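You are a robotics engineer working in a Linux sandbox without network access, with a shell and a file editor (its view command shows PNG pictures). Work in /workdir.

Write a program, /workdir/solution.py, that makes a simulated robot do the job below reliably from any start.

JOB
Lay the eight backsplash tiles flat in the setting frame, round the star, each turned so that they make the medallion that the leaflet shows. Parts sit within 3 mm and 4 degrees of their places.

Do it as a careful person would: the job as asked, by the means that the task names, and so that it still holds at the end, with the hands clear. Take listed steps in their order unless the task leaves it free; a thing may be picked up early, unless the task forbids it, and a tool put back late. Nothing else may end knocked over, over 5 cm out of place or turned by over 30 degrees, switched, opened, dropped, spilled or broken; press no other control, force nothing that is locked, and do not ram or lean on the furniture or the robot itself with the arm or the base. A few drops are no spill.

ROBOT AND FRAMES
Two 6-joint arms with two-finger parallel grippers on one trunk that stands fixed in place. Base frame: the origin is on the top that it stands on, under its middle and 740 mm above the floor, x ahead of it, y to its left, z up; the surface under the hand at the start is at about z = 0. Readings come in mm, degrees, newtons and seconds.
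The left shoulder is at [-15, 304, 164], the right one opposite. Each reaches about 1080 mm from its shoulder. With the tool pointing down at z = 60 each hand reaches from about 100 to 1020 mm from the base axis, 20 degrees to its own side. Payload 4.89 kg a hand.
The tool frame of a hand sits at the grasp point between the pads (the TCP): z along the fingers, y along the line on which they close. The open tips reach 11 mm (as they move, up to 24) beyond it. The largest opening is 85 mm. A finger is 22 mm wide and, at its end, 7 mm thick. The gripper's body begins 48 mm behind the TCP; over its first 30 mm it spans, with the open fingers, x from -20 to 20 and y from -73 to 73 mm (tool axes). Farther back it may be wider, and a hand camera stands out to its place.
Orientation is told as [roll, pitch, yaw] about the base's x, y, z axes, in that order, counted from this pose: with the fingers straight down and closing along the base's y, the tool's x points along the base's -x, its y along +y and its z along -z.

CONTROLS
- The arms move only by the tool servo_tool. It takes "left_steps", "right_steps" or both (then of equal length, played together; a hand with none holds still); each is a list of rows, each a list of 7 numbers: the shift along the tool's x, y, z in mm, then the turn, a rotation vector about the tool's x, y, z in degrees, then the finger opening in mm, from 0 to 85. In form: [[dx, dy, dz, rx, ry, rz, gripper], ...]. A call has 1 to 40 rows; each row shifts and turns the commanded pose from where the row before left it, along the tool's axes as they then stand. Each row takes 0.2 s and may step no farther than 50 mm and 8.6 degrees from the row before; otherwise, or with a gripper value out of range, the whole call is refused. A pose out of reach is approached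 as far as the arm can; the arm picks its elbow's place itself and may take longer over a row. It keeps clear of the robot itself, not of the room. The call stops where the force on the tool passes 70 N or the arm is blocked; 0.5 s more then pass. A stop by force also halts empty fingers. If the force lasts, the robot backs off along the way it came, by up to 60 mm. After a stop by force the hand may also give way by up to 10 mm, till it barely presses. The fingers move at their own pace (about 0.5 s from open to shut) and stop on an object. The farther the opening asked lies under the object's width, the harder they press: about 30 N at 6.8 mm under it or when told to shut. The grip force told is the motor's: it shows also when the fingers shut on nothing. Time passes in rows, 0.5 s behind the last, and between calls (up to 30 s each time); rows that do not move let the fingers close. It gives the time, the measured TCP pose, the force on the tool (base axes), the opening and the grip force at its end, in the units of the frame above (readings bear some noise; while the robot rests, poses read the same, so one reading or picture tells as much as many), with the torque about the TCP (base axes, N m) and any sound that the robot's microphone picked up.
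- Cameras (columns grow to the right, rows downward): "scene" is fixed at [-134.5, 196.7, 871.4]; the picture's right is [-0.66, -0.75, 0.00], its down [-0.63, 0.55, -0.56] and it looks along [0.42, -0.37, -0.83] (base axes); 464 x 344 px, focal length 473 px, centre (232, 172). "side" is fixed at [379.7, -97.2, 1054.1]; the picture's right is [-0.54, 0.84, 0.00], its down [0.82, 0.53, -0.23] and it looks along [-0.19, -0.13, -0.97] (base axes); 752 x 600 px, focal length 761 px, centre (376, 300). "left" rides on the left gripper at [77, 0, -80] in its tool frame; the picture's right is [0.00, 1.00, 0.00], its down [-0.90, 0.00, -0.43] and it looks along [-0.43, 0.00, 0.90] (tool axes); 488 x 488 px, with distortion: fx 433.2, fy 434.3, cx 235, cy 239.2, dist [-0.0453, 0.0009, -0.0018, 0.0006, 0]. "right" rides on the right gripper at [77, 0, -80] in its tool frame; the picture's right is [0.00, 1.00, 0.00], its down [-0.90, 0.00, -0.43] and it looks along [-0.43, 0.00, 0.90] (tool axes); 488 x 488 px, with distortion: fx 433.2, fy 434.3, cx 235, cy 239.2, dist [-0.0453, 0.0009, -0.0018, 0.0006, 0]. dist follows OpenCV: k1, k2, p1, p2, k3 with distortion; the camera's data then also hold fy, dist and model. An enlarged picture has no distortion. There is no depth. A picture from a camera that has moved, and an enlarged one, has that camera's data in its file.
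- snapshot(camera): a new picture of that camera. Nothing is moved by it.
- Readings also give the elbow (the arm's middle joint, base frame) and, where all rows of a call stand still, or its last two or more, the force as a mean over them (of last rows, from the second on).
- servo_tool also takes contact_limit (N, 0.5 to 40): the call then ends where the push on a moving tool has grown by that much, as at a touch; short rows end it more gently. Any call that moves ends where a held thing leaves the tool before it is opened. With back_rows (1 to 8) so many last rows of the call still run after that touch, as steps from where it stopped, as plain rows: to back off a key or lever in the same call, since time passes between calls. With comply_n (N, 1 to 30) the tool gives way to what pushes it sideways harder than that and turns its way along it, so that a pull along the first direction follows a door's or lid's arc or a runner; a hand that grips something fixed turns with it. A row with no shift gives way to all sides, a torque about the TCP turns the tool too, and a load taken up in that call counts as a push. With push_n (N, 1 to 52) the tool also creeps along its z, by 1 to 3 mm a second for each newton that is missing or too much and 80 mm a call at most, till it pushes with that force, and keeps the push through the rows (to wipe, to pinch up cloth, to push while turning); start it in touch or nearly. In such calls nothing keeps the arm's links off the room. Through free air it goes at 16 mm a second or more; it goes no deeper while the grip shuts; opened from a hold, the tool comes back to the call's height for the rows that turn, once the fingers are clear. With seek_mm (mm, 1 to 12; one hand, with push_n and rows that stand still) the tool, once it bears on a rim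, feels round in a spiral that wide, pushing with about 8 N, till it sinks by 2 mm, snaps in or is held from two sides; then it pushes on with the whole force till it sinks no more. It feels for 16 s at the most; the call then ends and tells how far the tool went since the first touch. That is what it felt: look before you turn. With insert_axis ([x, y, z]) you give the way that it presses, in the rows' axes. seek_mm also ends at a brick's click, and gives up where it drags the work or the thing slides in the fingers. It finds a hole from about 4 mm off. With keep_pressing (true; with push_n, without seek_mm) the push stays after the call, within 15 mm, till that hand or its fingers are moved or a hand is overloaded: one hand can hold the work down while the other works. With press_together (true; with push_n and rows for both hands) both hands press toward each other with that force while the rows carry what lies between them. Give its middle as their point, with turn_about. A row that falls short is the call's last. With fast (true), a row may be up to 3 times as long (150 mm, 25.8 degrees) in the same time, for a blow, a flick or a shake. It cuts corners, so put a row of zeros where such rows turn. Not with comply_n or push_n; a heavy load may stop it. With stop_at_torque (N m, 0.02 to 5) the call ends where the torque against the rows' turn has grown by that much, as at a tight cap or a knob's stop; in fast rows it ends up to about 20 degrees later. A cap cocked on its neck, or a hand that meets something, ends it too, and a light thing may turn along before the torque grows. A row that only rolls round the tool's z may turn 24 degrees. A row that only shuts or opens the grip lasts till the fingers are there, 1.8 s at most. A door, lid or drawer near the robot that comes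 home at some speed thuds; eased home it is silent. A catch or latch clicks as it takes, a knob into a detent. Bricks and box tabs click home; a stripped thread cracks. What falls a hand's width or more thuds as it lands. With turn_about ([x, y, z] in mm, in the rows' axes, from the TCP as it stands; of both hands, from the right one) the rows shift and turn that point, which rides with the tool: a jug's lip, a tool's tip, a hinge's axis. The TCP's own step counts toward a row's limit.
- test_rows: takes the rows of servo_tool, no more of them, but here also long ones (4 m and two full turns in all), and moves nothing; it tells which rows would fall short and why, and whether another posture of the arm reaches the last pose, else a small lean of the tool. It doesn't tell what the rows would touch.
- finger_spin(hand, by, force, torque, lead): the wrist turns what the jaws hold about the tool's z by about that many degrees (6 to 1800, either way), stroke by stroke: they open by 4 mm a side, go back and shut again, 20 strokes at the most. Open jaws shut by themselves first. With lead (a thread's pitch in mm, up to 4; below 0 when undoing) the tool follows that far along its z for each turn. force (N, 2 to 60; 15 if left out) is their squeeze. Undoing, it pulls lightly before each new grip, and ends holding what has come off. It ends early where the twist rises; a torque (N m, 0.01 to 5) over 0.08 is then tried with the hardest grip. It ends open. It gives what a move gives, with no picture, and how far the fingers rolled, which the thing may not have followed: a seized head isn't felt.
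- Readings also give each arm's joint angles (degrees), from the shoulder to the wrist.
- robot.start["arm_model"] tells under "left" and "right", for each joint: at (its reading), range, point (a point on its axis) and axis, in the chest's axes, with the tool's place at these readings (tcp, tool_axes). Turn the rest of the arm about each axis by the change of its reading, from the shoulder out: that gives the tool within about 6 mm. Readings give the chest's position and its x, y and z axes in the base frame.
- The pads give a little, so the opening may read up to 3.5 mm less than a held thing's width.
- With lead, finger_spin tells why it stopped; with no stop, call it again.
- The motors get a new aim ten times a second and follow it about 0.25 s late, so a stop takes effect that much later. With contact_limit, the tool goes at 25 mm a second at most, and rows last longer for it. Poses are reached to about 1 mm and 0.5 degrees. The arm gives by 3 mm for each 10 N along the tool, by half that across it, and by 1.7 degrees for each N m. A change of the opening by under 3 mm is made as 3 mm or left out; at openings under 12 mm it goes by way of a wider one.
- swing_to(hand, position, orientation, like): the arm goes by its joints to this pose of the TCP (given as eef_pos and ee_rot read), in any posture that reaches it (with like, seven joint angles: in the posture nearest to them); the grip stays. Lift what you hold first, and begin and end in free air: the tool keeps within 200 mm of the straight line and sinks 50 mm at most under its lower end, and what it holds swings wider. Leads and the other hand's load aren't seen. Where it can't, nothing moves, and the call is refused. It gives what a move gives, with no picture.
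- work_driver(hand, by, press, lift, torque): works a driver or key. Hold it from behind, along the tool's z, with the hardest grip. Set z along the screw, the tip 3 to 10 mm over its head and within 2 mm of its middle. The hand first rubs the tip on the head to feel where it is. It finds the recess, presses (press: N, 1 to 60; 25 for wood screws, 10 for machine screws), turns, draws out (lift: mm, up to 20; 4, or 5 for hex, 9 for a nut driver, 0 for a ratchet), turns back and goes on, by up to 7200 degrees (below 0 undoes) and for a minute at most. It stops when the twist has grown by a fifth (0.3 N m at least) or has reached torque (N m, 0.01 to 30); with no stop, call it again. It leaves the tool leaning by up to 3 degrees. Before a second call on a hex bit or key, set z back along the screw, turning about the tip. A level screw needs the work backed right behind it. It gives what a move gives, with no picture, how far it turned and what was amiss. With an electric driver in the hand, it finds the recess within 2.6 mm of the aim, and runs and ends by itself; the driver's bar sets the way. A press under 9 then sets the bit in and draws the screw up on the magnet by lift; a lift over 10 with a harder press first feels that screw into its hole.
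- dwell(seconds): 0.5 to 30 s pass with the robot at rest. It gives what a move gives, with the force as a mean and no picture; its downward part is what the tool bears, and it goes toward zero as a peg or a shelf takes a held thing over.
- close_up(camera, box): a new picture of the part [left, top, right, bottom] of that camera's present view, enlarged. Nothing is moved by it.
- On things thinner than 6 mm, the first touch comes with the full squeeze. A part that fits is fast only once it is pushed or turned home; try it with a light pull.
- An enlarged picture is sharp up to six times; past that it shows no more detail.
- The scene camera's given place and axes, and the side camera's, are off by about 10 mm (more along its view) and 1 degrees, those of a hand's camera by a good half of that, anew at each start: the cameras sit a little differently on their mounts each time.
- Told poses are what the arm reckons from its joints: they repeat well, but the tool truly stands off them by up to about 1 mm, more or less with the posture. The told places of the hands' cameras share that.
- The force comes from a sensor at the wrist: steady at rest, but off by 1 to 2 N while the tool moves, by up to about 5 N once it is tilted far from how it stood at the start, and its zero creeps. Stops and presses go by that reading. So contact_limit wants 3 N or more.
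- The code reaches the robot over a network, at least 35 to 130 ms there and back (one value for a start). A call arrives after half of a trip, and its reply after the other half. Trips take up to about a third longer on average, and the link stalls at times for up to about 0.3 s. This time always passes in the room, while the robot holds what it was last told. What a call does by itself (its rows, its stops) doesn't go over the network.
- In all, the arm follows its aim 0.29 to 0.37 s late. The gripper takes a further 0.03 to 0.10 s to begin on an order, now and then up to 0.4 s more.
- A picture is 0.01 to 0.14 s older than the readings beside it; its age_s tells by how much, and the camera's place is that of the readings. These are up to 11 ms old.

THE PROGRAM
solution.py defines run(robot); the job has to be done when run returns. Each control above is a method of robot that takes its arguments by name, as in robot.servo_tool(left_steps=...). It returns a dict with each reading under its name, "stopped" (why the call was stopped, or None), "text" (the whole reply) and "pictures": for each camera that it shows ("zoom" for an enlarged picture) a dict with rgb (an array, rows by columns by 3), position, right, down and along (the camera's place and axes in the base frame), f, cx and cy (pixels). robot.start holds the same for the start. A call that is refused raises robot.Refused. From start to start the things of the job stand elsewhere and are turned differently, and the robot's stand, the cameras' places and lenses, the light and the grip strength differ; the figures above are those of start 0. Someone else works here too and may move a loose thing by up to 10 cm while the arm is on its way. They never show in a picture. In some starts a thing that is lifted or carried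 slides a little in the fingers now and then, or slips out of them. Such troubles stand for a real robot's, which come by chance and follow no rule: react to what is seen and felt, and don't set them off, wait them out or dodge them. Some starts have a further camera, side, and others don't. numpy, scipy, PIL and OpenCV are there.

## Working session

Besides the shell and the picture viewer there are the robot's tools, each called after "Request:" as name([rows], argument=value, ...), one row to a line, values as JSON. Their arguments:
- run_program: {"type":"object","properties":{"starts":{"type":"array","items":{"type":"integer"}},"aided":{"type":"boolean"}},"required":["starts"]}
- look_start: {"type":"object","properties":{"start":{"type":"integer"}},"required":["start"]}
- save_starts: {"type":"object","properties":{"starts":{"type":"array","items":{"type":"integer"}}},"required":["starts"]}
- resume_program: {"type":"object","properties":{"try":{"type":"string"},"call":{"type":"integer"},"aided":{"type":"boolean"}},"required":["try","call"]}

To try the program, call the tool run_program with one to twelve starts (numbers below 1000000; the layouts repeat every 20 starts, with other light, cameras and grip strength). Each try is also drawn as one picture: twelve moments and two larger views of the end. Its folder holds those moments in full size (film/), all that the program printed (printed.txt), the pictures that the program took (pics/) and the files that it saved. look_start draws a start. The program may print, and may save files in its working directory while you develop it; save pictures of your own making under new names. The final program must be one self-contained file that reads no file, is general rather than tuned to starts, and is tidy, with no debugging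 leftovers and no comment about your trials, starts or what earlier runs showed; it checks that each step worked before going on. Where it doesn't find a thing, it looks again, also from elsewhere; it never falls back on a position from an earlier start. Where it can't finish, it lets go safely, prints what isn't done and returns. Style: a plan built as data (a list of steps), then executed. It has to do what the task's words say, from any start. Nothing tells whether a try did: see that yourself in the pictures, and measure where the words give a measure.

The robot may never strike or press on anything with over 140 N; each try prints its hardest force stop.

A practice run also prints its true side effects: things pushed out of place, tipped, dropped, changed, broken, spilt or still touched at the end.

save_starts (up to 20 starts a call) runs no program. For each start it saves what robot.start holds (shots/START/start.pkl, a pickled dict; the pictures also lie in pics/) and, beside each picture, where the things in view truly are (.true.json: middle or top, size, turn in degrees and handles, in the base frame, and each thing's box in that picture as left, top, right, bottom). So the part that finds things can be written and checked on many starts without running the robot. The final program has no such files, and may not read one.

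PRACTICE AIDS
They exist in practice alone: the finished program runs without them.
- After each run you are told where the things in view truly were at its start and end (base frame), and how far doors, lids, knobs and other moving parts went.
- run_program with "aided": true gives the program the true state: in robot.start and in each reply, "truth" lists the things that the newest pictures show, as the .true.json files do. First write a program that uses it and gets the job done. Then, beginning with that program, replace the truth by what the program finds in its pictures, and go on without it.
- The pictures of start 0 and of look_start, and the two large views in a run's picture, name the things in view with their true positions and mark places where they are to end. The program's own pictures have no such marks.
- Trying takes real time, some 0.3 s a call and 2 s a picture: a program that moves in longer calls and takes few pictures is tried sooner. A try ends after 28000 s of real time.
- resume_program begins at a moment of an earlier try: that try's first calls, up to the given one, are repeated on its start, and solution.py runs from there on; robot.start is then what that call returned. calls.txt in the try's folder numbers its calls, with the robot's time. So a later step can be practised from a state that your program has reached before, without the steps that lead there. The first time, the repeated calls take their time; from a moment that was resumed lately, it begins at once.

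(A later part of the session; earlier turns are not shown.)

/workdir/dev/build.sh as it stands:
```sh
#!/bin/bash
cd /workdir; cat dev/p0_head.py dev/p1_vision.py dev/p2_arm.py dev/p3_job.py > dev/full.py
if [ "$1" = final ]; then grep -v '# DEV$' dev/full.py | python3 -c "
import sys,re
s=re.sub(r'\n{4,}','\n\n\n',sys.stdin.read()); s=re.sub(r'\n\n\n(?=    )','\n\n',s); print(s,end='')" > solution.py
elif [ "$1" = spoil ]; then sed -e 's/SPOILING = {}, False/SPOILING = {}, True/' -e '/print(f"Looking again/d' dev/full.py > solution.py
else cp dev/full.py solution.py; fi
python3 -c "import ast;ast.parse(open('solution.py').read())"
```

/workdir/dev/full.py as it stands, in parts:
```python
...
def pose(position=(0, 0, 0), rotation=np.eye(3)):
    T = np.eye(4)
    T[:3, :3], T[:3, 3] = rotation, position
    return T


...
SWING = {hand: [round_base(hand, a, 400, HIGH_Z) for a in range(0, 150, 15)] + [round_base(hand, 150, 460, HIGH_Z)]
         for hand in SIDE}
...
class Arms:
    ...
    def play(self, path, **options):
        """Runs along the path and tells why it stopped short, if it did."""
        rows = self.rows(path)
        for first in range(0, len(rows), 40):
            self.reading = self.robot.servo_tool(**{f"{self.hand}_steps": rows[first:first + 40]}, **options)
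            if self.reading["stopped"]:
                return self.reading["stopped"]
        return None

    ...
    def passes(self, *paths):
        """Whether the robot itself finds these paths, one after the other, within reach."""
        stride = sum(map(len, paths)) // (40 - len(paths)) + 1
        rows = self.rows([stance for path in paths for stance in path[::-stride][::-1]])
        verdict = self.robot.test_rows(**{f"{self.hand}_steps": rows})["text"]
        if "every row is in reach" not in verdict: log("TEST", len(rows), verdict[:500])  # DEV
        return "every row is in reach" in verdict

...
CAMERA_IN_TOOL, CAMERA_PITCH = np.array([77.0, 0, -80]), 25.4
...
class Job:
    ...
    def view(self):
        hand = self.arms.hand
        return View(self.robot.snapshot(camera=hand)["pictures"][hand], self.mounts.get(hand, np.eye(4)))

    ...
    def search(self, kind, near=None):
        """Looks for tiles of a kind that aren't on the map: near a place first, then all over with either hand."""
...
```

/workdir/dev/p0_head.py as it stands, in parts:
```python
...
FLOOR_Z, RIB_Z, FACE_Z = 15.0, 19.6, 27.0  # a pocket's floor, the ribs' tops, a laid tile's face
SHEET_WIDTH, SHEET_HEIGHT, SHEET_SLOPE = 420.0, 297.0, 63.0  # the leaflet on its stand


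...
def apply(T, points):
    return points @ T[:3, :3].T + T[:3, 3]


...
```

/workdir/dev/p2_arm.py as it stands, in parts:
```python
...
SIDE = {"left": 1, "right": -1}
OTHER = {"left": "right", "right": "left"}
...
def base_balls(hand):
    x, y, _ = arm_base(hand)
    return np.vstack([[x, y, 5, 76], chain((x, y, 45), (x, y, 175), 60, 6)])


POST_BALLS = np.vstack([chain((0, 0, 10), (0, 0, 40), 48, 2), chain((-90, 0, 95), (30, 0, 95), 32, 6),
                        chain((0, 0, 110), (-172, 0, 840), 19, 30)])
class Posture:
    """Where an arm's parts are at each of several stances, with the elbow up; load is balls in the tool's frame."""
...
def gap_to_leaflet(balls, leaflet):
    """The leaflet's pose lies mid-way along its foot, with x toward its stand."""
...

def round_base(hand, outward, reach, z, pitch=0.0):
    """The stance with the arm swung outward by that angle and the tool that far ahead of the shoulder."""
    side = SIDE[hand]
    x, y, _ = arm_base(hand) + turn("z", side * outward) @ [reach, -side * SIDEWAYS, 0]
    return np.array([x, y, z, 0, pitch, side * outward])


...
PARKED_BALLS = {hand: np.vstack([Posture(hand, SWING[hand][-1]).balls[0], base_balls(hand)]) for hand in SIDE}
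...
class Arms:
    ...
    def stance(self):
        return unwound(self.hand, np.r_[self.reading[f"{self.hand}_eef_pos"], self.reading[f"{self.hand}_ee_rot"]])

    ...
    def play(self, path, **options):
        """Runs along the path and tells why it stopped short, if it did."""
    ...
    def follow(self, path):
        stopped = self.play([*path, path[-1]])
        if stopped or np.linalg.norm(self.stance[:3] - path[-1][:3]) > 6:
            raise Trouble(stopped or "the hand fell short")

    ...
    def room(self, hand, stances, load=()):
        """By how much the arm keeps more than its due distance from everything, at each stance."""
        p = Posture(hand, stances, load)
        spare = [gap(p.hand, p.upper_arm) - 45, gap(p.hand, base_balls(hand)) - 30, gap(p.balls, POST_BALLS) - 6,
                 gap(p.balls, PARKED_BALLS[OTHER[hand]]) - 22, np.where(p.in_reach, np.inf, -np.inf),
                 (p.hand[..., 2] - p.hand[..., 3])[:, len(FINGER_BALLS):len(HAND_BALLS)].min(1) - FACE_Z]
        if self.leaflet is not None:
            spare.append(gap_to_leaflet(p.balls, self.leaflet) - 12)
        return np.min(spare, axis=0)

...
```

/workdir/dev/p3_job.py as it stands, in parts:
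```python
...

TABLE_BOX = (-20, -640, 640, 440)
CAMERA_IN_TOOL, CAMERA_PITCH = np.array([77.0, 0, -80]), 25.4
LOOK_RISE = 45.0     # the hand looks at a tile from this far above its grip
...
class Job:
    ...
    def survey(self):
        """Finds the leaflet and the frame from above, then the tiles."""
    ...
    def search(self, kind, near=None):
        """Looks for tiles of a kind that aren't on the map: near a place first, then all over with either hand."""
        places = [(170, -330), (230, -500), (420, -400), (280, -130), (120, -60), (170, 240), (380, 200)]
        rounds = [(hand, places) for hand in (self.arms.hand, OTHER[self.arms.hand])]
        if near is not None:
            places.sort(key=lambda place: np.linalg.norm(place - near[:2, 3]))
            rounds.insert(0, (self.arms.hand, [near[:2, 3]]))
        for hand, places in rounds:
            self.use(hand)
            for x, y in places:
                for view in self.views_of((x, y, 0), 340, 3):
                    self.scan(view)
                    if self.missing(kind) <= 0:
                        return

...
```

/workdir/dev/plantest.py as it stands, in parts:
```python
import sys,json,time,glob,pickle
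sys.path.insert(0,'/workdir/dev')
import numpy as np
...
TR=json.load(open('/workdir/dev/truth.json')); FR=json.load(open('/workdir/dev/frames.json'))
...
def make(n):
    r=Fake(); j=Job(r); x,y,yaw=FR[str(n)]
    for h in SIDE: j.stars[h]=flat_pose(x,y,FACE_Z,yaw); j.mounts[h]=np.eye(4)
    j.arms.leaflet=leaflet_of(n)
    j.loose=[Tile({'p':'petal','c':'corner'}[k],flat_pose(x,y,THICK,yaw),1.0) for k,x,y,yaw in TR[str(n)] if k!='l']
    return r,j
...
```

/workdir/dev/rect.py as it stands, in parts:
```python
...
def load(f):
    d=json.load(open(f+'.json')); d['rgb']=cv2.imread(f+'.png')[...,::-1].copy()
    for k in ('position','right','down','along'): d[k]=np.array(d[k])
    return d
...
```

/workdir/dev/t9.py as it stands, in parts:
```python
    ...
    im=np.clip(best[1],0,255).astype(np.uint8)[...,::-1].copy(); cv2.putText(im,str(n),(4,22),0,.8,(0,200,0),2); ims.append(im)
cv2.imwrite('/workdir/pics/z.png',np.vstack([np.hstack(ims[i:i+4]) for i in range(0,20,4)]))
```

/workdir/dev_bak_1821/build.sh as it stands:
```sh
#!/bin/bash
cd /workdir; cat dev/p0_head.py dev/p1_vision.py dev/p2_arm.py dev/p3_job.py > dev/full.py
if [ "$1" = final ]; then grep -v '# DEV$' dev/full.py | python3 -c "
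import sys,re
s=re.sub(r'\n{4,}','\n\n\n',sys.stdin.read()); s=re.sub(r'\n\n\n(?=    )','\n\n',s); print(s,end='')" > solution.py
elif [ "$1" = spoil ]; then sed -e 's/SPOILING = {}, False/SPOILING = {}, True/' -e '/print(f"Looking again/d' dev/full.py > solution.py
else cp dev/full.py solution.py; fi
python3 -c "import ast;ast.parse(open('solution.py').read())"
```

View /workdir/pics/z2.png

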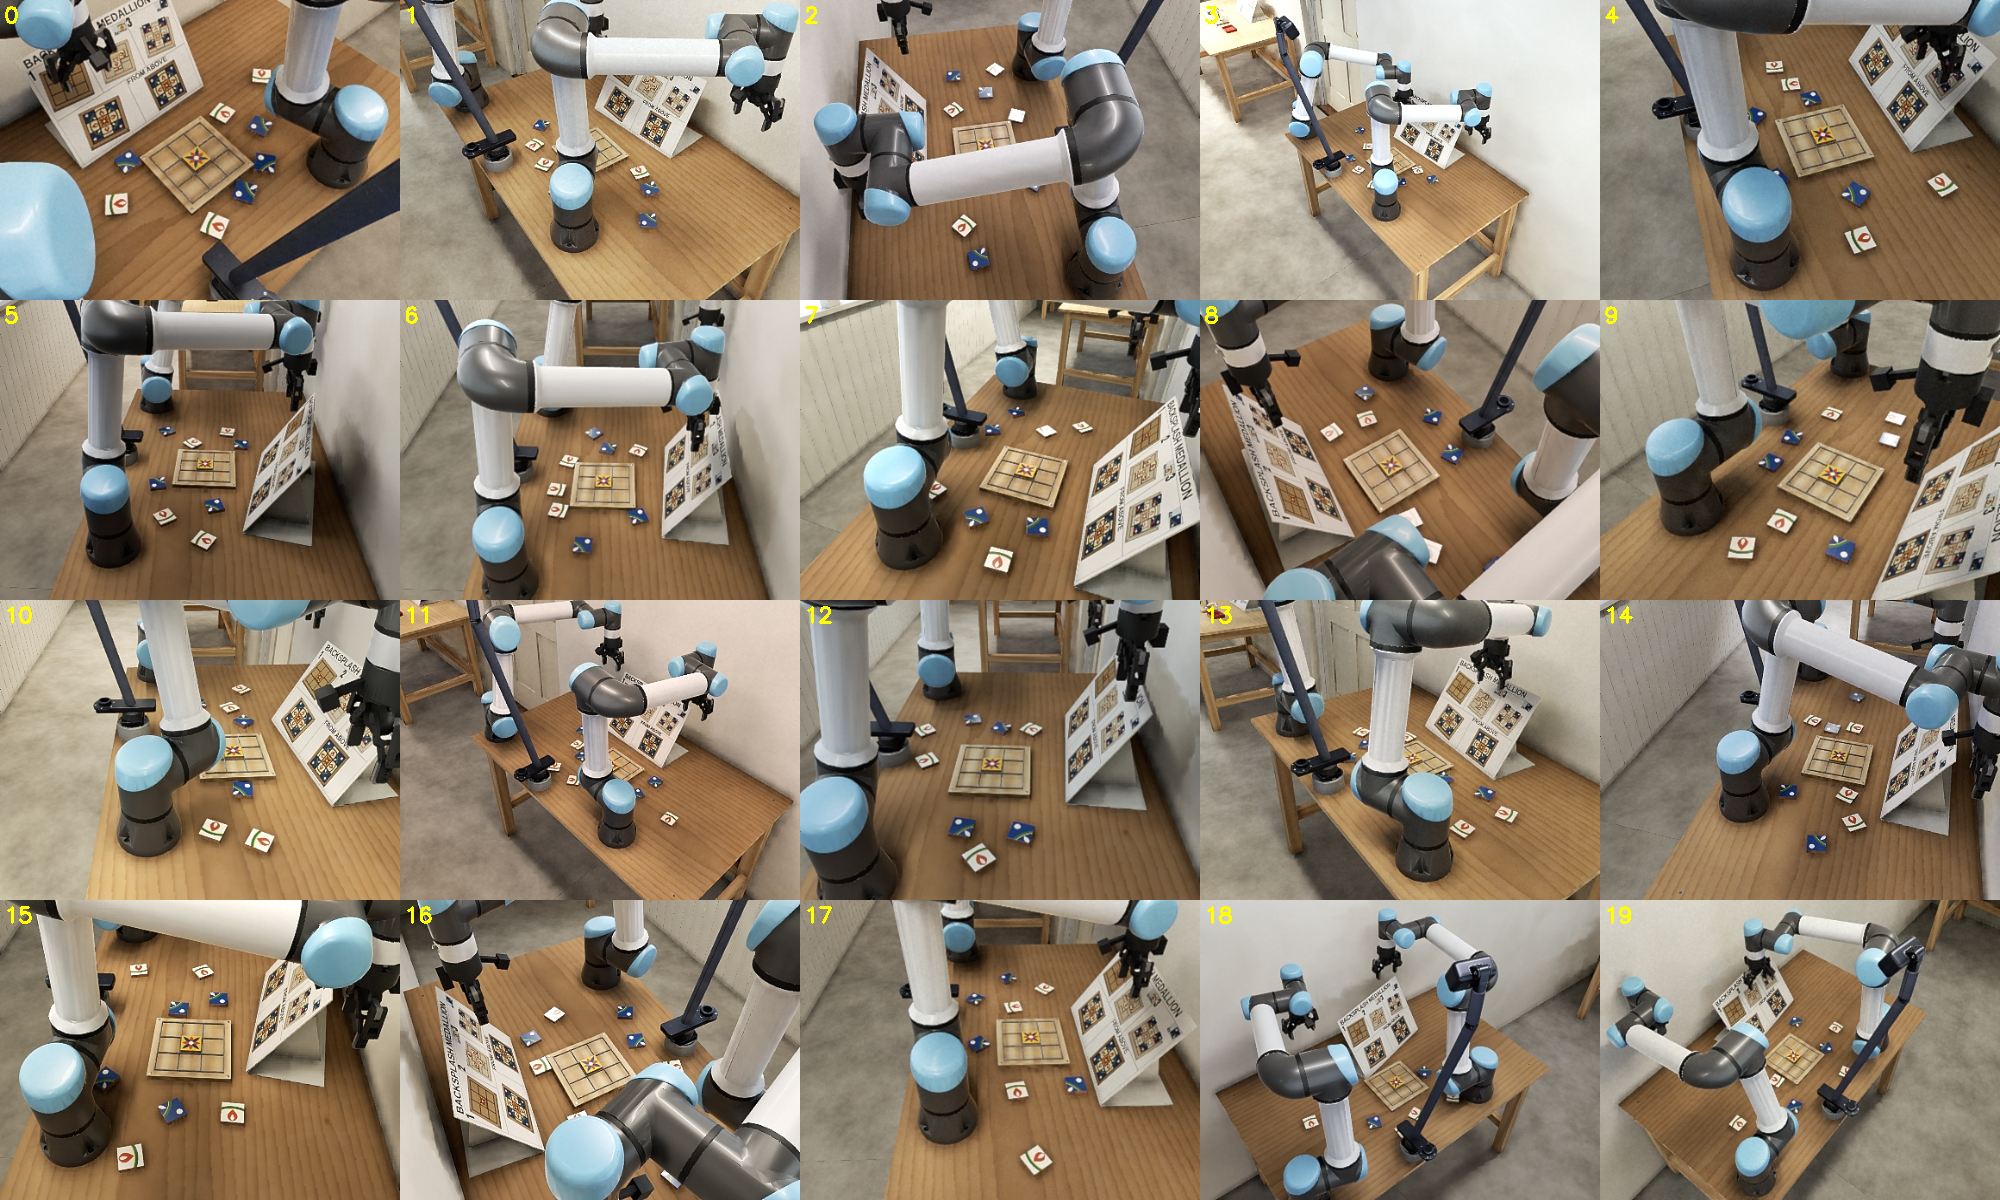

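```bash
cd /workdir; cat runs/018_start2001/calls.txt | tr '\n' ';' | sed 's/ s / /g; s/servo_tool/S/g; s/snapshot/P/g; s/test_rows/T/g' | cut -c300-3000; echo; python3 - <<'E'
import json,glob,numpy as np
for f in sorted(glob.glob('/workdir/runs/018_start2001/pics/*.json'))[13:]:
    d=json.load(open(f)); print(f[-14:-5],np.round(d['position']).astype(int),np.round(d['along'],1),end=' | ')
E
```

```text
32 50.4 T;33 52.8 S;34 52.9 P;35 54.8 S;36 56.6 S;37 57.7 S;38 59.3 S;39 59.4 P;40 61.3 S;41 61.4 P;42 62.5 S;43 65.3 S;44 65.3 P;45 66.4 S;46 68.3 S;47 68.3 P;48 68.8 T;49 72.3 S;50 72.4 P;51 74.1 S;52 75.9 S;53 77.0 S;54 78.6 S;55 78.7 P;56 81.1 S;57 81.1 P;58 82.2 S;59 85.0 S;60 85.1 P;61 86.2 S;62 88.0 S;63 88.1 P;64 88.4 T;65 96.5 S;66 96.5 P;67 98.2 S;68 100.1 S;69 101.1 S;70 102.8 S;71 102.8 P;72 106.8 S;73 106.8 P;74 107.9 S;75 110.6 S;76 110.7 P;77 111.8 S;78 113.7 S;79 113.7 P;80 113.8 T;81 119.3 S;82 126.5 S;83 127.4 S;84 128.5 T;85 128.7 T;86 134.8 S;87 134.8 P;88 136.3 T;89 140.2 S;90 140.3 P;91 141.3 T;92 145.6 S;93 152.6 S;94 159.7 S;95 159.8 T;96 163.2 S;97 163.3 P;98 163.4 T;99 167.1 S;100 167.1 P;101 167.2 T;102 170.5 S;103 170.6 P;104 170.7 T;105 173.9 S;106 174.0 P;107 174.1 T;108 177.4 S;109 177.4 P;110 177.5 T;111 180.4 S;112 180.5 P;113 180.7 T;114 180.8 T;115 182.9 S;116 182.9 P;117 184.7 S;118 186.6 S;119 188.0 S;120 189.7 S;121 189.7 P;122 195.1 S;123 195.2 P;124 196.2 S;125 199.0 S;126 199.0 P;127 200.1 S;128 202.0 S;129 202.1 P;130 202.8 T;131 206.8 S;132 206.9 P;133 208.6 S;134 210.4 S;135 211.5 S;136 213.1 S;137 213.2 P;138 215.8 S;139 215.8 P;140 216.9 S;141 218.7 S;142 218.8 P;143 219.9 S;144 221.7 S;145 221.8 P;146 222.2 T;147 225.1 S;148 225.1 P;149 226.7 S;150 228.6 S;151 229.6 S;152 231.3 S;153 231.4 P;154 234.3 S;155 234.4 P;156 235.5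 S;157 237.3 S;158 237.3 P;159 238.4 S;160 240.3 S;161 240.3 P;162 240.6 T;163 245.7 S;164 245.7 P;165 247.5 S;166 249.4 S;167 250.4 S;168 252.1 S;169 252.2 P;170 258.1 S;171 258.2 P;172 259.3 S;173 261.2 S;174 261.2 P;175 262.3 S;176 264.0 S;177 264.1 P;178 264.8 T;179 271.8 S;180 271.9 P;181 273.5 S;182 275.4 S;183 276.4 S;184 278.1 S;185 278.2 P;186 280.3 S;187 280.4 P;188 281.5 S;189 285.9 S;190 285.9 P;191 287.0 S;192 288.9 S;193 289.0 P;194 289.1 T;195 294.4 S;196 301.5 S;197 308.5 S;198 308.6 T;199 312.1 S;200 312.2 P;201 313.7 S;202 315.6 S;203 316.7 S;204 318.3 S;205 318.4 P;206 321.9 S;207 322.0 P;208 323.1 S;209 325.1 S;210 325.1 P;211 326.2 S;212 328.1 S;213 328.1 P;214 328.2 T;215 329.9 S;216 330.0 P;217 330.2 T;218 336.3 S;

041_right [  58 -149  149] [ 0.4  0.2 -0.9] | 047_right [  58 -150  139] [ 0.4  0.2 -0.9] | 049_right [ 161 -151  140] [ 0.4  0.  -0.9] | 053_right [ 161 -151  120] [ 0.4  0.  -0.9] | 057_right [ 161 -150  160] [ 0.4 -0.  -0.9] | 060_right [ 395 -263  148] [-0.1 -0.4 -0.9] | 066_right [ 394 -265  138] [-0.1 -0.4 -0.9] | 069_right [ 294 -131  141] [ 0.  -0.4 -0.9] | 072_right [ 294 -129  120] [ 0.  -0.4 -0.9] | 076_right [ 294 -129  160] [ 0.  -0.4 -0.9] | 080_right [222  27 148] [-0.4 -0.1 -0.9] | 086_right [221  25 139] [-0.4 -0.1 -0.9] | 088_right [ 427 -149  139] [-0.4 -0.  -0.9] | 092_right [ 429 -149  120] [-0.4 -0.  -0.9] | 095_right [ 428 -150  160] [-0.4 -0.  -0.9] | 106_right [ 270 -388  318] [-0.3  0.2 -0.9] | 109_right [ 171 -214  318] [-0.  -0.3 -0.9] | /118_left [287 -45 250] [ 0.  -0.4 -0.9] | /121_left [ 371 -164  150] [-0.4  0.1 -0.9] | /125_left [306 -75 150] [-0.1 -0.4 -0.9] | /128_left [ 217 -137  150] [ 0.4 -0.1 -0.9] | /131_left [ 279 -226  149] [ 0.1  0.4 -0.9] | /135_left [ 217 -187  250] [ 0.4  0.  -0.9] | /139_left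 [  31 -272  150] [ 0.4  0.1 -0.9] | /144_left [  32 -272  140] [ 0.4  0.1 -0.9] | /147_left [293 -25 140] [ 0.  -0.4 -0.9] | /150_left [294 -24 120] [-0.  -0.4 -0.9] | /153_left [294 -24 160] [-0.  -0.4 -0.9] | /157_left [158  56 147] [ 0.4  0.2 -0.9] | /162_left [160  55 140] [ 0.4  0.2 -0.9] | /164_left [160 -95 139] [ 0.4  0.  -0.9] | /168_left [160 -93 127] [ 0.4 -0.  -0.9] | /171_left [160 -93 167] [ 0.4 -0.  -0.9] | /174_left [ 339 -496  147] [ 0.1  0.4 -0.9] | /180_left [ 337 -497  139] [ 0.1  0.4 -0.9] | /182_left [ 236 -285  139] [ 0.   0.4 -0.9] | /185_left [ 237 -286  127] [-0.   0.4 -0.9] | /188_left [ 237 -286  167] [-0.   0.4 -0.9] | /192_left [305 144 148] [ 0.1 -0.4 -0.9] | /197_left [305 142 140] [ 0.1 -0.4 -0.9] | /199_left [ 348 -171  140] [ 0.   0.4 -0.9] | /203_left [ 352 -170  127] [-0.   0.4 -0.9] | /206_left [ 352 -170  167] [-0.   0.4 -0.9] | /209_left [ 324 -432  110] [-0.4 -0.6 -0.6] | /215_left [ 327 -434  102] [-0.5 -0.6 -0.6] | /217_left [ 306 -416  102] [ 0.1 -0.8 -0.6] | /220_left [ 308 -416   67] [ 0.1 -0.8 -0.6] | /224_left [ 307 -416  107] [ 0.1 -0.8 -0.6] | 232_right [ 338 -595  149] [-0.1  0.4 -0.9] | 237_right [ 340 -595  138] [-0.1  0.4 -0.9] | 239_right [ 428 -205  140] [-0.4 -0.  -0.9] | 243_right [ 429 -206  127] [-0.4 -0.  -0.9] | 246_right [ 429 -206  167] [-0.4 -0.  -0.9] | 249_right [ 294 -151  306] [-0.  0. -1.] | 
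```

```bash
cd /workdir; cat > solution.py <<'E'
def run(robot):
    s = robot.start
    print({k: v for k, v in s.items() if k.startswith("right") or k in ("stopped", "time_s")})
    print(s["text"][:600])
E
python3 -c "
import sys; sys.path.insert(0,'dev')
from full import *
print(SWING['right'][0],SWING['right'][-1])"
```

```text
[ 460. -286.  380.    0.    0.    0.] [-271.37168574 -766.04740411  380.            0.            0.
 -150.        ]
```

Request:
resume_program(try="018_start2001", call=81)

```text
start 2001: the program ran to its end; ended at 119 s after 0 calls; force stops 0; side effects: none; picture: runs/019_start2001/film.png
truly, at the start (base frame, mm): petal tile middle [125.0, -112.0, 6.0], turned 120.0 degrees; petal tile middle [101.0, -256.0, 6.0], turned 103.0 degrees; petal tile middle [147.0, 4.0, 6.0], turned -74.0 degrees; petal tile middle [378.0, -341.0, 6.0], turned 167.0 degrees; corner tile middle [267.0, -519.0, 6.0], turned 54.0 degrees; corner tile middle [227.0, 96.0, 6.0], turned 32.0 degrees; corner tile middle [324.0, 68.0, 6.0], turned 103.0 degrees; corner tile middle [357.0, -421.0, 6.0], turned 76.0 degrees; leaflet middle [588.0, -125.0, 133.0], turned -83.0 degrees
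truly, at the end (base frame, mm): petal tile middle [238.0, -150.0, 21.0], turned 90.0 degrees; petal tile middle [101.0, -256.0, 6.0], turned 103.0 degrees; petal tile middle [352.0, -149.0, 21.0], turned -90.0 degrees; petal tile middle [295.0, -206.0, 21.0], turned 180.0 degrees; corner tile middle [267.0, -519.0, 6.0], turned 54.0 degrees; corner tile middle [227.0, 96.0, 6.0], turned 32.0 degrees; corner tile middle [324.0, 68.0, 6.0], turned 103.0 degrees; corner tile middle [357.0, -421.0, 6.0], turned 76.0 degrees; leaflet middle [588.0, -125.0, 133.0], turned -83.0 degrees
{'stopped': None, 'time_s': 119.3, 'right_eef_pos': [461.1, -286.8, 379.4], 'right_ee_rot': [0.3, -0.1, 0.2], 'right_wrist_force': [0.1, 0.3, 0.6], 'right_moment': [-0.04, 0.02, -0.01], 'right_gripper_width': 62.3, 'right_gripper_force': 0.1, 'right_joint angles': [-0.3, -12.2, 0.0, 96.0, 83.9, 89.7, -0.4], 'right_elbow': [-28.8, -413.1, 579.1], "right joints allow a turn about the tool's z of": [170.0, -170.0]}
time_s: 119.3
left_eef_pos: [-271.2, 766.0, 380.1]
left_ee_rot: [-0.3, 0.0, 149.7]
left_wrist_force: [0.5, -0.3, -0.2]
left_moment: [0.05, 0.08, 0.0]
left_gripper_width: 85.0
left_gripper_force: 0.1
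left_joint angles: [-150.1, -4.1, 0.0, 89.1, 85.0, 89.7, -0.4]
left_elbow: [89.9, 410.9, 587.9]
right_eef_pos: [461.1, -286.8, 379.4]
right_ee_rot: [0.3, -0.1, 0.2]
right_wrist_force: [0.1, 0.3, 0.6]
right_moment: [-0.04, 0.02, -0.01]
right_gripper_width: 62.3
right_gripper_force: 0.1
right_joint angles: [-0.3, -12.2, 0.0, 96.0, 83.9, 89.7, -0.4]
right_elbow: [-28.8, -413.1, 579.1]
right joints all
```

Request:
resume_program(try="018_start2001", call=82)

```text
start 2001: the program ran to its end; ended at 127 s after 0 calls; force stops 0; side effects: none; picture: runs/020_start2001/film.png
truly, at the start (base frame, mm): petal tile middle [125.0, -112.0, 6.0], turned 120.0 degrees; petal tile middle [101.0, -256.0, 6.0], turned 103.0 degrees; petal tile middle [147.0, 4.0, 6.0], turned -74.0 degrees; petal tile middle [378.0, -341.0, 6.0], turned 167.0 degrees; corner tile middle [267.0, -519.0, 6.0], turned 54.0 degrees; corner tile middle [227.0, 96.0, 6.0], turned 32.0 degrees; corner tile middle [324.0, 68.0, 6.0], turned 103.0 degrees; corner tile middle [357.0, -421.0, 6.0], turned 76.0 degrees; leaflet middle [588.0, -125.0, 133.0], turned -83.0 degrees
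truly, at the end (base frame, mm): petal tile middle [238.0, -150.0, 21.0], turned 90.0 degrees; petal tile middle [101.0, -256.0, 6.0], turned 103.0 degrees; petal tile middle [352.0, -149.0, 21.0], turned -90.0 degrees; petal tile middle [295.0, -206.0, 21.0], turned 180.0 degrees; corner tile middle [267.0, -519.0, 6.0], turned 54.0 degrees; corner tile middle [227.0, 96.0, 6.0], turned 32.0 degrees; corner tile middle [324.0, 68.0, 6.0], turned 103.0 degrees; corner tile middle [357.0, -421.0, 6.0], turned 76.0 degrees
{'stopped': None, 'time_s': 126.5, 'right_eef_pos': [-274.3, -762.1, 384.3], 'right_ee_rot': [0.1, -0.1, -150.4], 'right_wrist_force': [0.8, -0.1, 0.6], 'right_moment': [0.01, 0.1, -0.01], 'right_gripper_width': 62.3, 'right_gripper_force': 0.1, 'right_joint angles': [-150.7, -4.3, 0.0, 88.7, 84.5, 89.9, -0.3], 'right_elbow': [91.2, -411.1, 588.1], "right joints allow a turn about the tool's z of": [170.0, -170.0]}
time_s: 126.5
left_eef_pos: [-271.1, 766.0, 380.1]
left_ee_rot: [-0.3, 0.0, 149.7]
left_wrist_force: [0.7, -0.3, 0.0]
left_moment: [0.04, 0.09, 0.02]
left_gripper_width: 85.0
left_gripper_force: 0.1
left_joint angles: [-150.1, -4.1, 0.0, 89.1, 85.0, 89.7, -0.4]
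left_elbow: [89.9, 410.9, 587.9]
right_eef_pos: [-274.3, -762.1, 384.3]
right_ee_rot: [0.1, -0.1, -150.4]
right_wrist_force: [0.8, -0.1, 0.6]
right_moment: [0.01, 0.1, -0.01]
right_gripper_width: 62.3
right_gripper_force: 0.1
right_joint angles: [-150.7, -4.3, 0.0, 88.7, 84.5, 89.9, -0.3]
right_elbow: [91.2, -411.1, 588.1]
right joints
```

```bash
cd /workdir; python3 - <<'E'
def rep(a,b):
    global s
    assert s.count(a)==1,(a,s.count(a)); s=s.replace(a,b)
p='dev/p0_head.py'; s=open(p).read()
rep('''SHEET_WIDTH, SHEET_HEIGHT, SHEET_SLOPE = 420.0, 297.0, 63.0  # the leaflet on its stand
''','''SHEET_WIDTH, SHEET_HEIGHT, SHEET_SLOPE, STAND_DEPTH = 420.0, 297.0, 63.0, 193.0  # the leaflet on its stand
''')
open(p,'w').write(s)
p='dev/p2_arm.py'; s=open(p).read()
rep('''def round_base(''','''def gap_to_wall(balls, leaflet):
    """The wall behind the table can be no nearer than the back of the leaflet's stand."""
    back = apply(leaflet, np.array([[STAND_DEPTH, side * SHEET_WIDTH / 2, 0] for side in (-1, 1)]))
    return back[:, 0].max() - (balls[..., 0] + balls[..., 3]).max(-1)


def round_base(''')
rep('''            spare.append(gap_to_leaflet(p.balls, self.leaflet) - 12)
''','''            spare += [gap_to_leaflet(p.balls, self.leaflet) - 12, gap_to_wall(p.balls, self.leaflet) - 15]
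''')
rep('''        stopped = self.play([*path, path[-1]])
        if stopped or np.linalg.norm(self.stance[:3] - path[-1][:3]) > 6:
''','''        leeway = 6 + 0.015 * np.linalg.norm(self.stance[:3] - path[-1][:3])
        stopped = self.play([*path, path[-1]])
        if stopped or np.linalg.norm(self.stance[:3] - path[-1][:3]) > leeway:
''')
open(p,'w').write(s)
E
dev/build.sh; cat > dev/t12.py <<'E'
import sys; sys.path.insert(0,'/workdir/dev')
from plantest import *
S.log=lambda *a:None
xs,ys=np.arange(620,-41,-15.0),np.arange(480,-701,-15.0)
g=np.stack([*np.meshgrid(xs,ys,indexing='ij'),np.full((len(xs),len(ys)),12.)],-1)
ims=[]
for n in map(int,sys.argv[1:]):
    r,j=make(n); j.loose=[]; cnt={h:np.zeros(g.shape[:2]) for h in SIDE}; nv=[0]
    def view():
        h=j.arms.hand; T=j.arms.tool; c=apply(T,CAMERA_IN_TOOL); R=T[:3,:3]
        return h,c,np.column_stack([R@[0,1,0],R@[-.903,0,-.429],R@[-.429,0,.903]]),j.arms.stance
    def scan(v):
        h,c,A,st=v; nv[0]+=1
        balls=np.vstack([np.delete(Posture(h,st).balls[0],[9,10],0),base_balls(h),POST_BALLS,PARKED_BALLS[OTHER[h]]])
        ok=np.ones(g.shape[:2],bool)
        for d in((-22,-22),(22,22),(22,-22),(-22,22)):
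            p=g+[*d,0]; l=(p-c)@A; ok&=(np.abs(l[...,:2]/l[...,2:])<0.54).all(-1)&(l[...,2]>0)
            u=(p-c); L=np.linalg.norm(u,axis=-1,keepdims=True); u=u/L
            b=balls[:,:3]-c; t=np.clip(u@b.T,0,L); dist=np.sqrt(np.maximum((b**2).sum(1)-2*t*(u@b.T)+t*t,0))
            ok&=(dist>balls[:,3]).all(-1)
        cnt[h]+=ok
    j.view=view; j.scan=scan; j.search('petal')
    free=(gap_to_leaflet(np.concatenate([g,np.full(g.shape[:2]+(1,),26.)],-1)[...,None,:],j.arms.leaflet)>0)&(np.hypot(g[...,0]-60,np.abs(g[...,1])-420)>104)&(np.hypot(g[...,0],g[...,1])>75)
    row=[]
    for c in (cnt['right'],cnt['left'],cnt['right']+cnt['left']):
        im=np.array([(0,0,255),(0,165,255),(0,230,230),(0,180,0)],np.uint8)[np.minimum(c,3).astype(int)]; im[~free]=60
        im=cv2.resize(im,None,fx=6,fy=6,interpolation=cv2.INTER_NEAREST)
        for k in TR.values():
            for t in k:
                if t[0]!='l': cv2.circle(im,(int((480-t[2])/15*6+3),int((620-t[1])/15*6+3)),2,(0,0,0),-1)
        cv2.putText(im,f'{n} views {nv[0]}',(4,18),0,.6,(255,255,255),2); row.append(im)
    ims.append(np.hstack(row))
cv2.imwrite('/workdir/pics/z.png',np.vstack(ims))
E
python3 dev/t12.py 7 4 18
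```

```text
(no output)
```

View /workdir/pics/z.png

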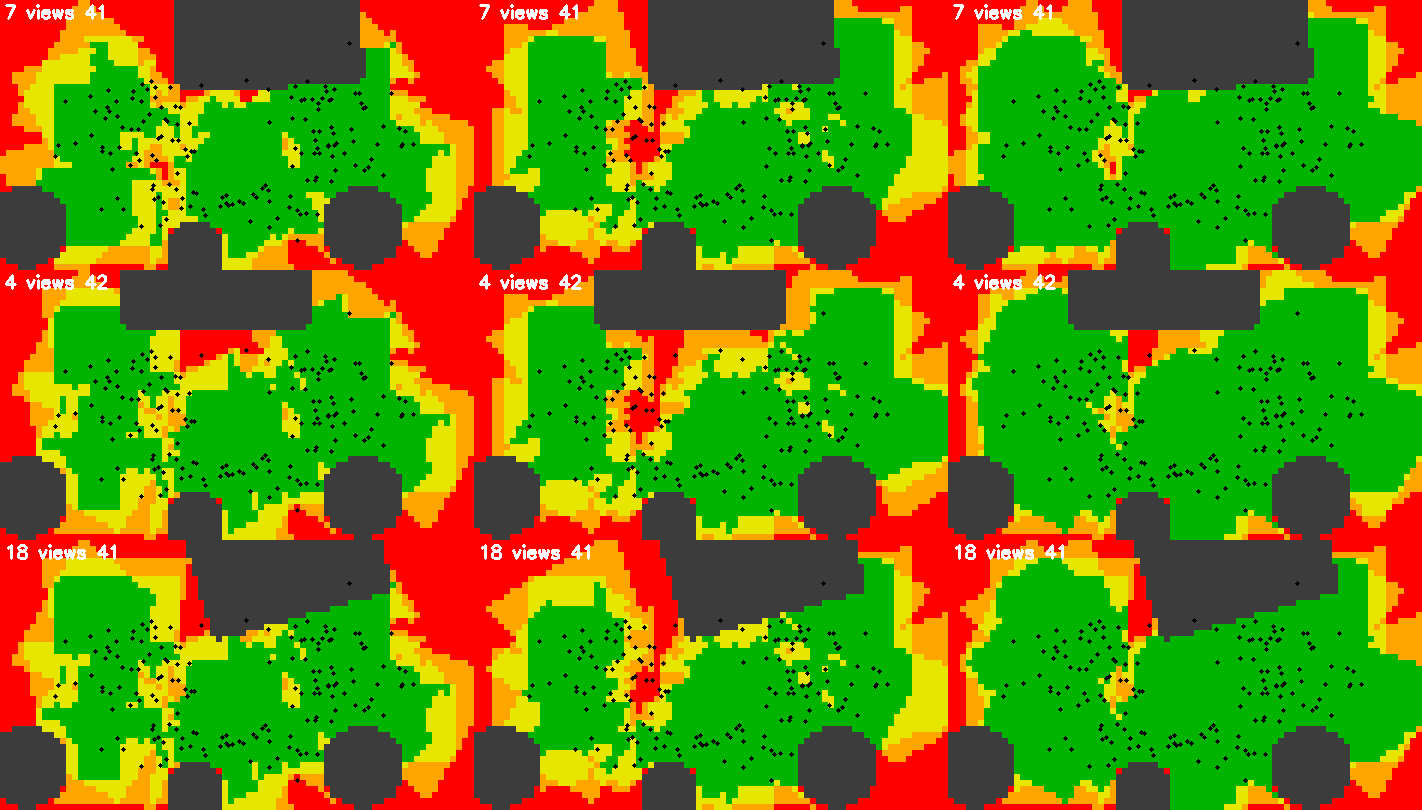

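```bash
cd /workdir; python3 - <<'E'
def rep(a,b):
    global s
    assert s.count(a)==1,(a,s.count(a)); s=s.replace(a,b)
p='dev/p3_job.py'; s=open(p).read()
rep('''        places = [(170, -330), (230, -500), (420, -400), (280, -130), (120, -60), (170, 240), (380, 200)]
''','''        places = [(130, y) for y in (-250, -80, 90, 260)] + [(370, y) for y in (280, 90, -100, -290, -480)] + [(220, -500)]
''')
open(p,'w').write(s)
E
dev/build.sh; python3 dev/t12.py 7 4 18
```

```text
(no output)
```

View /workdir/pics/z.png

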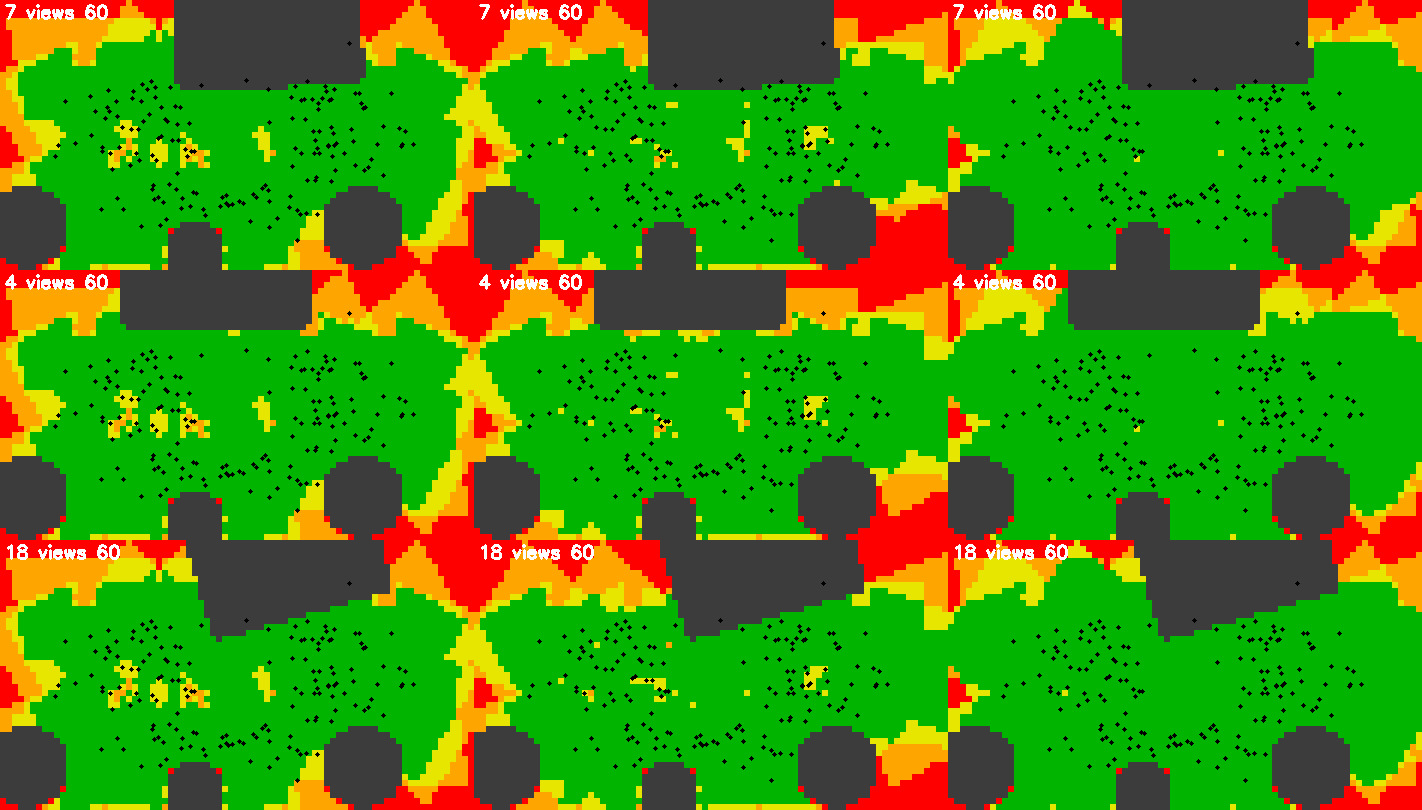

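```bash
cd /workdir; python3 - <<'E'
def rep(a,b):
    global s
    assert s.count(a)==1,(a,s.count(a)); s=s.replace(a,b)
p='dev/p3_job.py'; s=open(p).read()
rep('''        places = [(130, y) for y in (-250, -80, 90, 260)] + [(370, y) for y in (280, 90, -100, -290, -480)] + [(220, -500)]
''','''        places = list(SEARCH_PLACES)
''')
rep('''TABLE_BOX = (-20, -640, 640, 440)
''','''TABLE_BOX = (-50, -720, 680, 500)
SEARCH_PLACES = ([(130, y) for y in (-250, -80, 90, 260)] + [(380, y) for y in (280, 90, -100, -290)]
                 + [(440, -470), (220, -500)])
''')
open(p,'w').write(s)
E
dev/build.sh; cat >> solution.py <<'E'


def run(robot):
    job = Job(robot)
    job.survey()
    job.missing = lambda kind: 1
    job.search("petal")
    print(len(job.loose), [(t.kind[0], *t.pose[:2, 3].round().astype(int).tolist()) for t in job.loose])
E
(cd dev; python3 mc.py 11 150 > /tmp/a.txt 2>&1 & python3 t8.py 0 1 2 3 4 5 6 7 8 9 10 11 12 13 14 15 16 17 18 19 > /tmp/b.txt 2>&1; wait); cat /tmp/a.txt; cut -c1-60 /tmp/b.txt
```

```text
150 {'lay': 143, 'shift lay': 7}
0 rrrrrlll {'free': (64, [421, -17, 68, 0, 0, 0]), 'grasp': 
1 rrrlllllTr {'free': (97, [324, 68, 68, 0, 0, -167]), 'gras
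2 rrrlllll {'free': (86, [385, -242, 68, 0, 0, 33]), 'grasp'
3 rrrlllll {'free': (84, [341, 27, 73, 0, 0, -164]), 'grasp'
4 rrrlllll {'free': (37, [451, -298, 72, 0, 0, 98]), 'grasp'
5 rrlllllr {'free': (66, [425, 108, 68, 0, 0, -97]), 'grasp'
6 rrrrrrrl {'free': (53, [405, -184, 68, 0, 0, 109]), 'grasp
7 rrlllllr {'free': (79, [328, -275, 68, 0, 0, -73]), 'grasp
8 rrrrrrrl {'free': (79, [376, -266, 68, 0, 0, 6]), 'grasp':
9 rrllllll {'free': (72, [412, -327, 68, 0, 0, -83]), 'grasp
10 rrrlllll {'free': (75, [358, 37, 68, 0, 0, -141]), 'grasp
11 rrrrTrrrrl {'free': (77, [368, -241, 72, 0, 0, 72]), 'gra
12 rrrlllll {'free': (76, [400, 154, 68, 0, 0, 144]), 'grasp
13 rrrlllll {'free': (58, [382, -319, 68, 0, 0, -68]), 'gras
14 rrrrrrrl {'free': (54, [393, -411, 68, 0, 0, 128]), 'gras
15 rrrrTlllll {'free': (63, [343, -189, 78, 0, 0, -172]), 'g
16 rrrllllr {'free': (65, [411, -250, 68, 0, 0, 7]), 'grasp'
17 rrlrTrrrrr {'free': (62, [400, -329, 68, 0, 0, 2]), 'gras
18 rrrllllr {'free': (35, [359, -64, 102, 0, 0, -83]), 'gras
19 rrllllll {'free': (60, [424, -281, 68, 0, 0, -77]), 'gras
```

Request:
run_program(starts=[2007,17,18,5,19])

```text
start 2007: the program ran to its end; ended at 363 s after 235 calls; force stops 0; side effects: none; picture: runs/021_start2007/film.png
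truly, at the start (base frame, mm): petal tile middle [244.0, 147.0, 6.0], turned 143.0 degrees; petal tile middle [27.0, -255.0, 6.0], turned 160.0 degrees; petal tile middle [359.0, 220.0, 6.0], turned -132.0 degrees; petal tile middle [273.0, -396.0, 6.0], turned 4.0 degrees; corner tile middle [176.0, -301.0, 6.0], turned -47.0 degrees; corner tile middle [65.0, 87.0, 6.0], turned 116.0 degrees; corner tile middle [103.0, 233.0, 6.0], turned 137.0 degrees; corner tile middle [328.0, -275.0, 6.0], turned -163.0 degrees; leaflet middle [528.0, -183.0, 133.0], turned -88.0 degrees
truly, at the end (base frame, mm): petal tile middle [244.0, 147.0, 6.0], turned 143.0 degrees; petal tile middle [27.0, -255.0, 6.0], turned 160.0 degrees; petal tile middle [359.0, 220.0, 6.0], turned -132.0 degrees; petal tile middle [273.0, -396.0, 6.0], turned 4.0 degrees; corner tile middle [176.0, -301.0, 6.0], turned -47.0 degrees; corner tile middle [65.0, 87.0, 6.0], turned 116.0 degrees; corner tile middle [103.0, 233.0, 6.0], turned 137.0 degrees; corner tile middle [328.0, -275.0, 6.0], turned -163.0 degrees; leaflet middle [530.0, -184.0, 133.0], turned -88.0 degrees
8 [('p', 28, -255), ('c', 65, 87), ('c', 103, 233), ('p', 243, 147), ('p', 358, 220), ('c', 176, -301), ('c', 328, -275), ('p', 273, -395)]

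start 17: the program ran to its end; ended at 390 s after 233 calls; force stops 0; side effects: none; picture: runs/021_start17/film.png
truly, at the start (base frame, mm): petal tile middle [253.0, 25.0, 6.0], turned 100.0 degrees; petal tile middle [237.0, -344.0, 6.0], turned 8.0 degrees; petal tile middle [375.0, 134.0, 6.0], turned 134.0 degrees; petal tile middle [267.0, -547.0, 6.0], turned 122.0 degrees; corner tile middle [134.0, -154.0, 6.0], turned 35.0 degrees; corner tile middle [121.0, 80.0, 6.0], turned -36.0 degrees; corner tile middle [244.0, 212.0, 6.0], turned 31.0 degrees; corner tile middle [400.0, -329.0, 6.0], turned -88.0 degrees; leaflet middle [549.0, -190.0, 133.0], turned -90.0 degrees
truly, at the end (base frame, mm): petal tile middle [253.0, 25.0, 6.0], turned 100.0 degrees; petal tile middle [237.0, -344.0, 6.0], turned 8.0 degrees; petal tile middle [375.0, 134.0, 6.0], turned 134.0 degrees; petal tile middle [267.0, -547.0, 6.0], turned 122.0 degrees; corner tile middle [134.0, -154.0, 6.0], turned 35.0 degrees; corner tile middle [121.0, 80.0, 6.0], turned -36.0 degrees; corner tile middle [244.0, 212.0, 6.0], turned 31.0 degrees; corner tile middle [400.0, -329.0, 6.0], turned -88.0 degrees; leaflet middle [549.0, -190.0, 133.0], turned -90.0 degrees
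8 [('c', 121, 81), ('c', 244, 214), ('p', 376, 136), ('p', 254, 28), ('c', 136, -152), ('c', 401, -326), ('p', 269, -543), ('p', 239, -341)]

start 18: the program ran to its end; ended at 369 s after 235 calls; force stops 0; side effects: none; picture: runs/021_start18/film.png
truly, at the start (base frame, mm): petal tile middle [89.0, -25.0, 6.0], turned -93.0 degrees; petal tile middle [118.0, -121.0, 6.0], turned 111.0 degrees; petal tile middle [350.0, 250.0, 6.0], turned -103.0 degrees; petal tile middle [92.0, -306.0, 6.0], turned 44.0 degrees; corner tile middle [276.0, -302.0, 6.0], turned 6.0 degrees; corner tile middle [410.0, 61.0, 6.0], turned 64.0 degrees; corner tile middle [193.0, 44.0, 6.0], turned 159.0 degrees; corner tile middle [298.0, -526.0, 6.0], turned -130.0 degrees; leaflet middle [553.0, -240.0, 133.0], turned -74.0 degrees
truly, at the end (base frame, mm): petal tile middle [89.0, -25.0, 6.0], turned -93.0 degrees; petal tile middle [118.0, -121.0, 6.0], turned 111.0 degrees; petal tile middle [350.0, 250.0, 6.0], turned -103.0 degrees; petal tile middle [92.0, -306.0, 6.0], turned 44.0 degrees; corner tile middle [276.0, -302.0, 6.0], turned 6.0 degrees; corner tile middle [410.0, 61.0, 6.0], turned 64.0 degrees; corner tile middle [193.0, 44.0, 6.0], turned 159.0 degrees; corner tile middle [298.0, -526.0, 6.0], turned -130.0 degrees; leaflet middle [553.0, -240.0, 133.0], turned -74.0 degrees
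8 [('p', 92, -310), ('p', 119, -120), ('p', 89, -24), ('p', 355, 251), ('c', 196, 45), ('c', 414, 59), ('c', 279, -300), ('c', 301, -529)]

start 5: the program ran to its end; ended at 387 s after 233 calls; force stops 0; side effects: none; picture: runs/021_start5/film.png
truly, at the start (base frame, mm): petal tile middle [240.0, 107.0, 6.0], turned 136.0 degrees; petal tile middle [185.0, -303.0, 6.0], turned -144.0 degrees; petal tile middle [373.0, 196.0, 6.0], turned 170.0 degrees; petal tile middle [305.0, -391.0, 6.0], turned 60.0 degrees; corner tile middle [331.0, -244.0, 6.0], turned -72.0 degrees; corner tile middle [425.0, 108.0, 6.0], turned -97.0 degrees; corner tile middle [132.0, 193.0, 6.0], turned -54.0 degrees; corner tile middle [142.0, -145.0, 6.0], turned 104.0 degrees; leaflet middle [551.0, -167.0, 133.0], turned -102.0 degrees
truly, at the end (base frame, mm): petal tile middle [240.0, 107.0, 6.0], turned 136.0 degrees; petal tile middle [185.0, -303.0, 6.0], turned -144.0 degrees; petal tile middle [373.0, 196.0, 6.0], turned 170.0 degrees; petal tile middle [305.0, -391.0, 6.0], turned 60.0 degrees; corner tile middle [331.0, -244.0, 6.0], turned -72.0 degrees; corner tile middle [425.0, 108.0, 6.0], turned -97.0 degrees; corner tile middle [132.0, 193.0, 6.0], turned -54.0 degrees; corner tile middle [142.0, -145.0, 6.0], turned 104.0 degrees; leaflet middle [551.0, -167.0, 133.0], turned -102.0 degrees
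8 [('c', 143, -143), ('c', 133, 194), ('p', 241, 107), ('p', 373, 198), ('c', 424, 109), ('p', 186, -303), ('c', 331, -243), ('p', 305, -389)]

start 19: the program ran to its end; ended at 378 s after 231 calls; force stops 0; side effects: none; picture: runs/021_start19/film.png
truly, at the start (base frame, mm): petal tile middle [277.0, 42.0, 6.0], turned 97.0 degrees; petal tile middle [245.0, -374.0, 6.0], turned -179.0 degrees; petal tile middle [270.0, 300.0, 6.0], turned -88.0 degrees; petal tile middle [58.0, -186.0, 6.0], turned 13.0 degrees; corner tile middle [211.0, -243.0, 6.0], turned 51.0 degrees; corner tile middle [403.0, 119.0, 6.0], turned 7.0 degrees; corner tile middle [135.0, 92.0, 6.0], turned -171.0 degrees; corner tile middle [424.0, -281.0, 6.0], turned -167.0 degrees; leaflet middle [596.0, -175.0, 133.0], turned -83.0 degrees
truly, at the end (base frame, mm): petal tile middle [277.0, 42.0, 6.0], turned 97.0 degrees; petal tile middle [245.0, -374.0, 6.0], turned -179.0 degrees; petal tile middle [270.0, 300.0, 6.0], turned -88.0 degrees; petal tile middle [58.0, -186.0, 6.0], turned 13.0 degrees; corner tile middle [211.0, -243.0, 6.0], turned 51.0 degrees; corner tile middle [403.0, 119.0, 6.0], turned 7.0 degrees; corner tile middle [135.0, 92.0, 6.0], turned -171.0 degrees; corner tile middle [424.0, -281.0, 6.0], turned -167.0 degrees; leaflet middle [596.0, -175.0, 133.0], turned -83.0 degrees
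8 [('p', 59, -185), ('c', 135, 92), ('p', 269, 301), ('p', 277, 42), ('c', 403, 119), ('c', 423, -279), ('c', 211, -242), ('p', 244, -373)]
```

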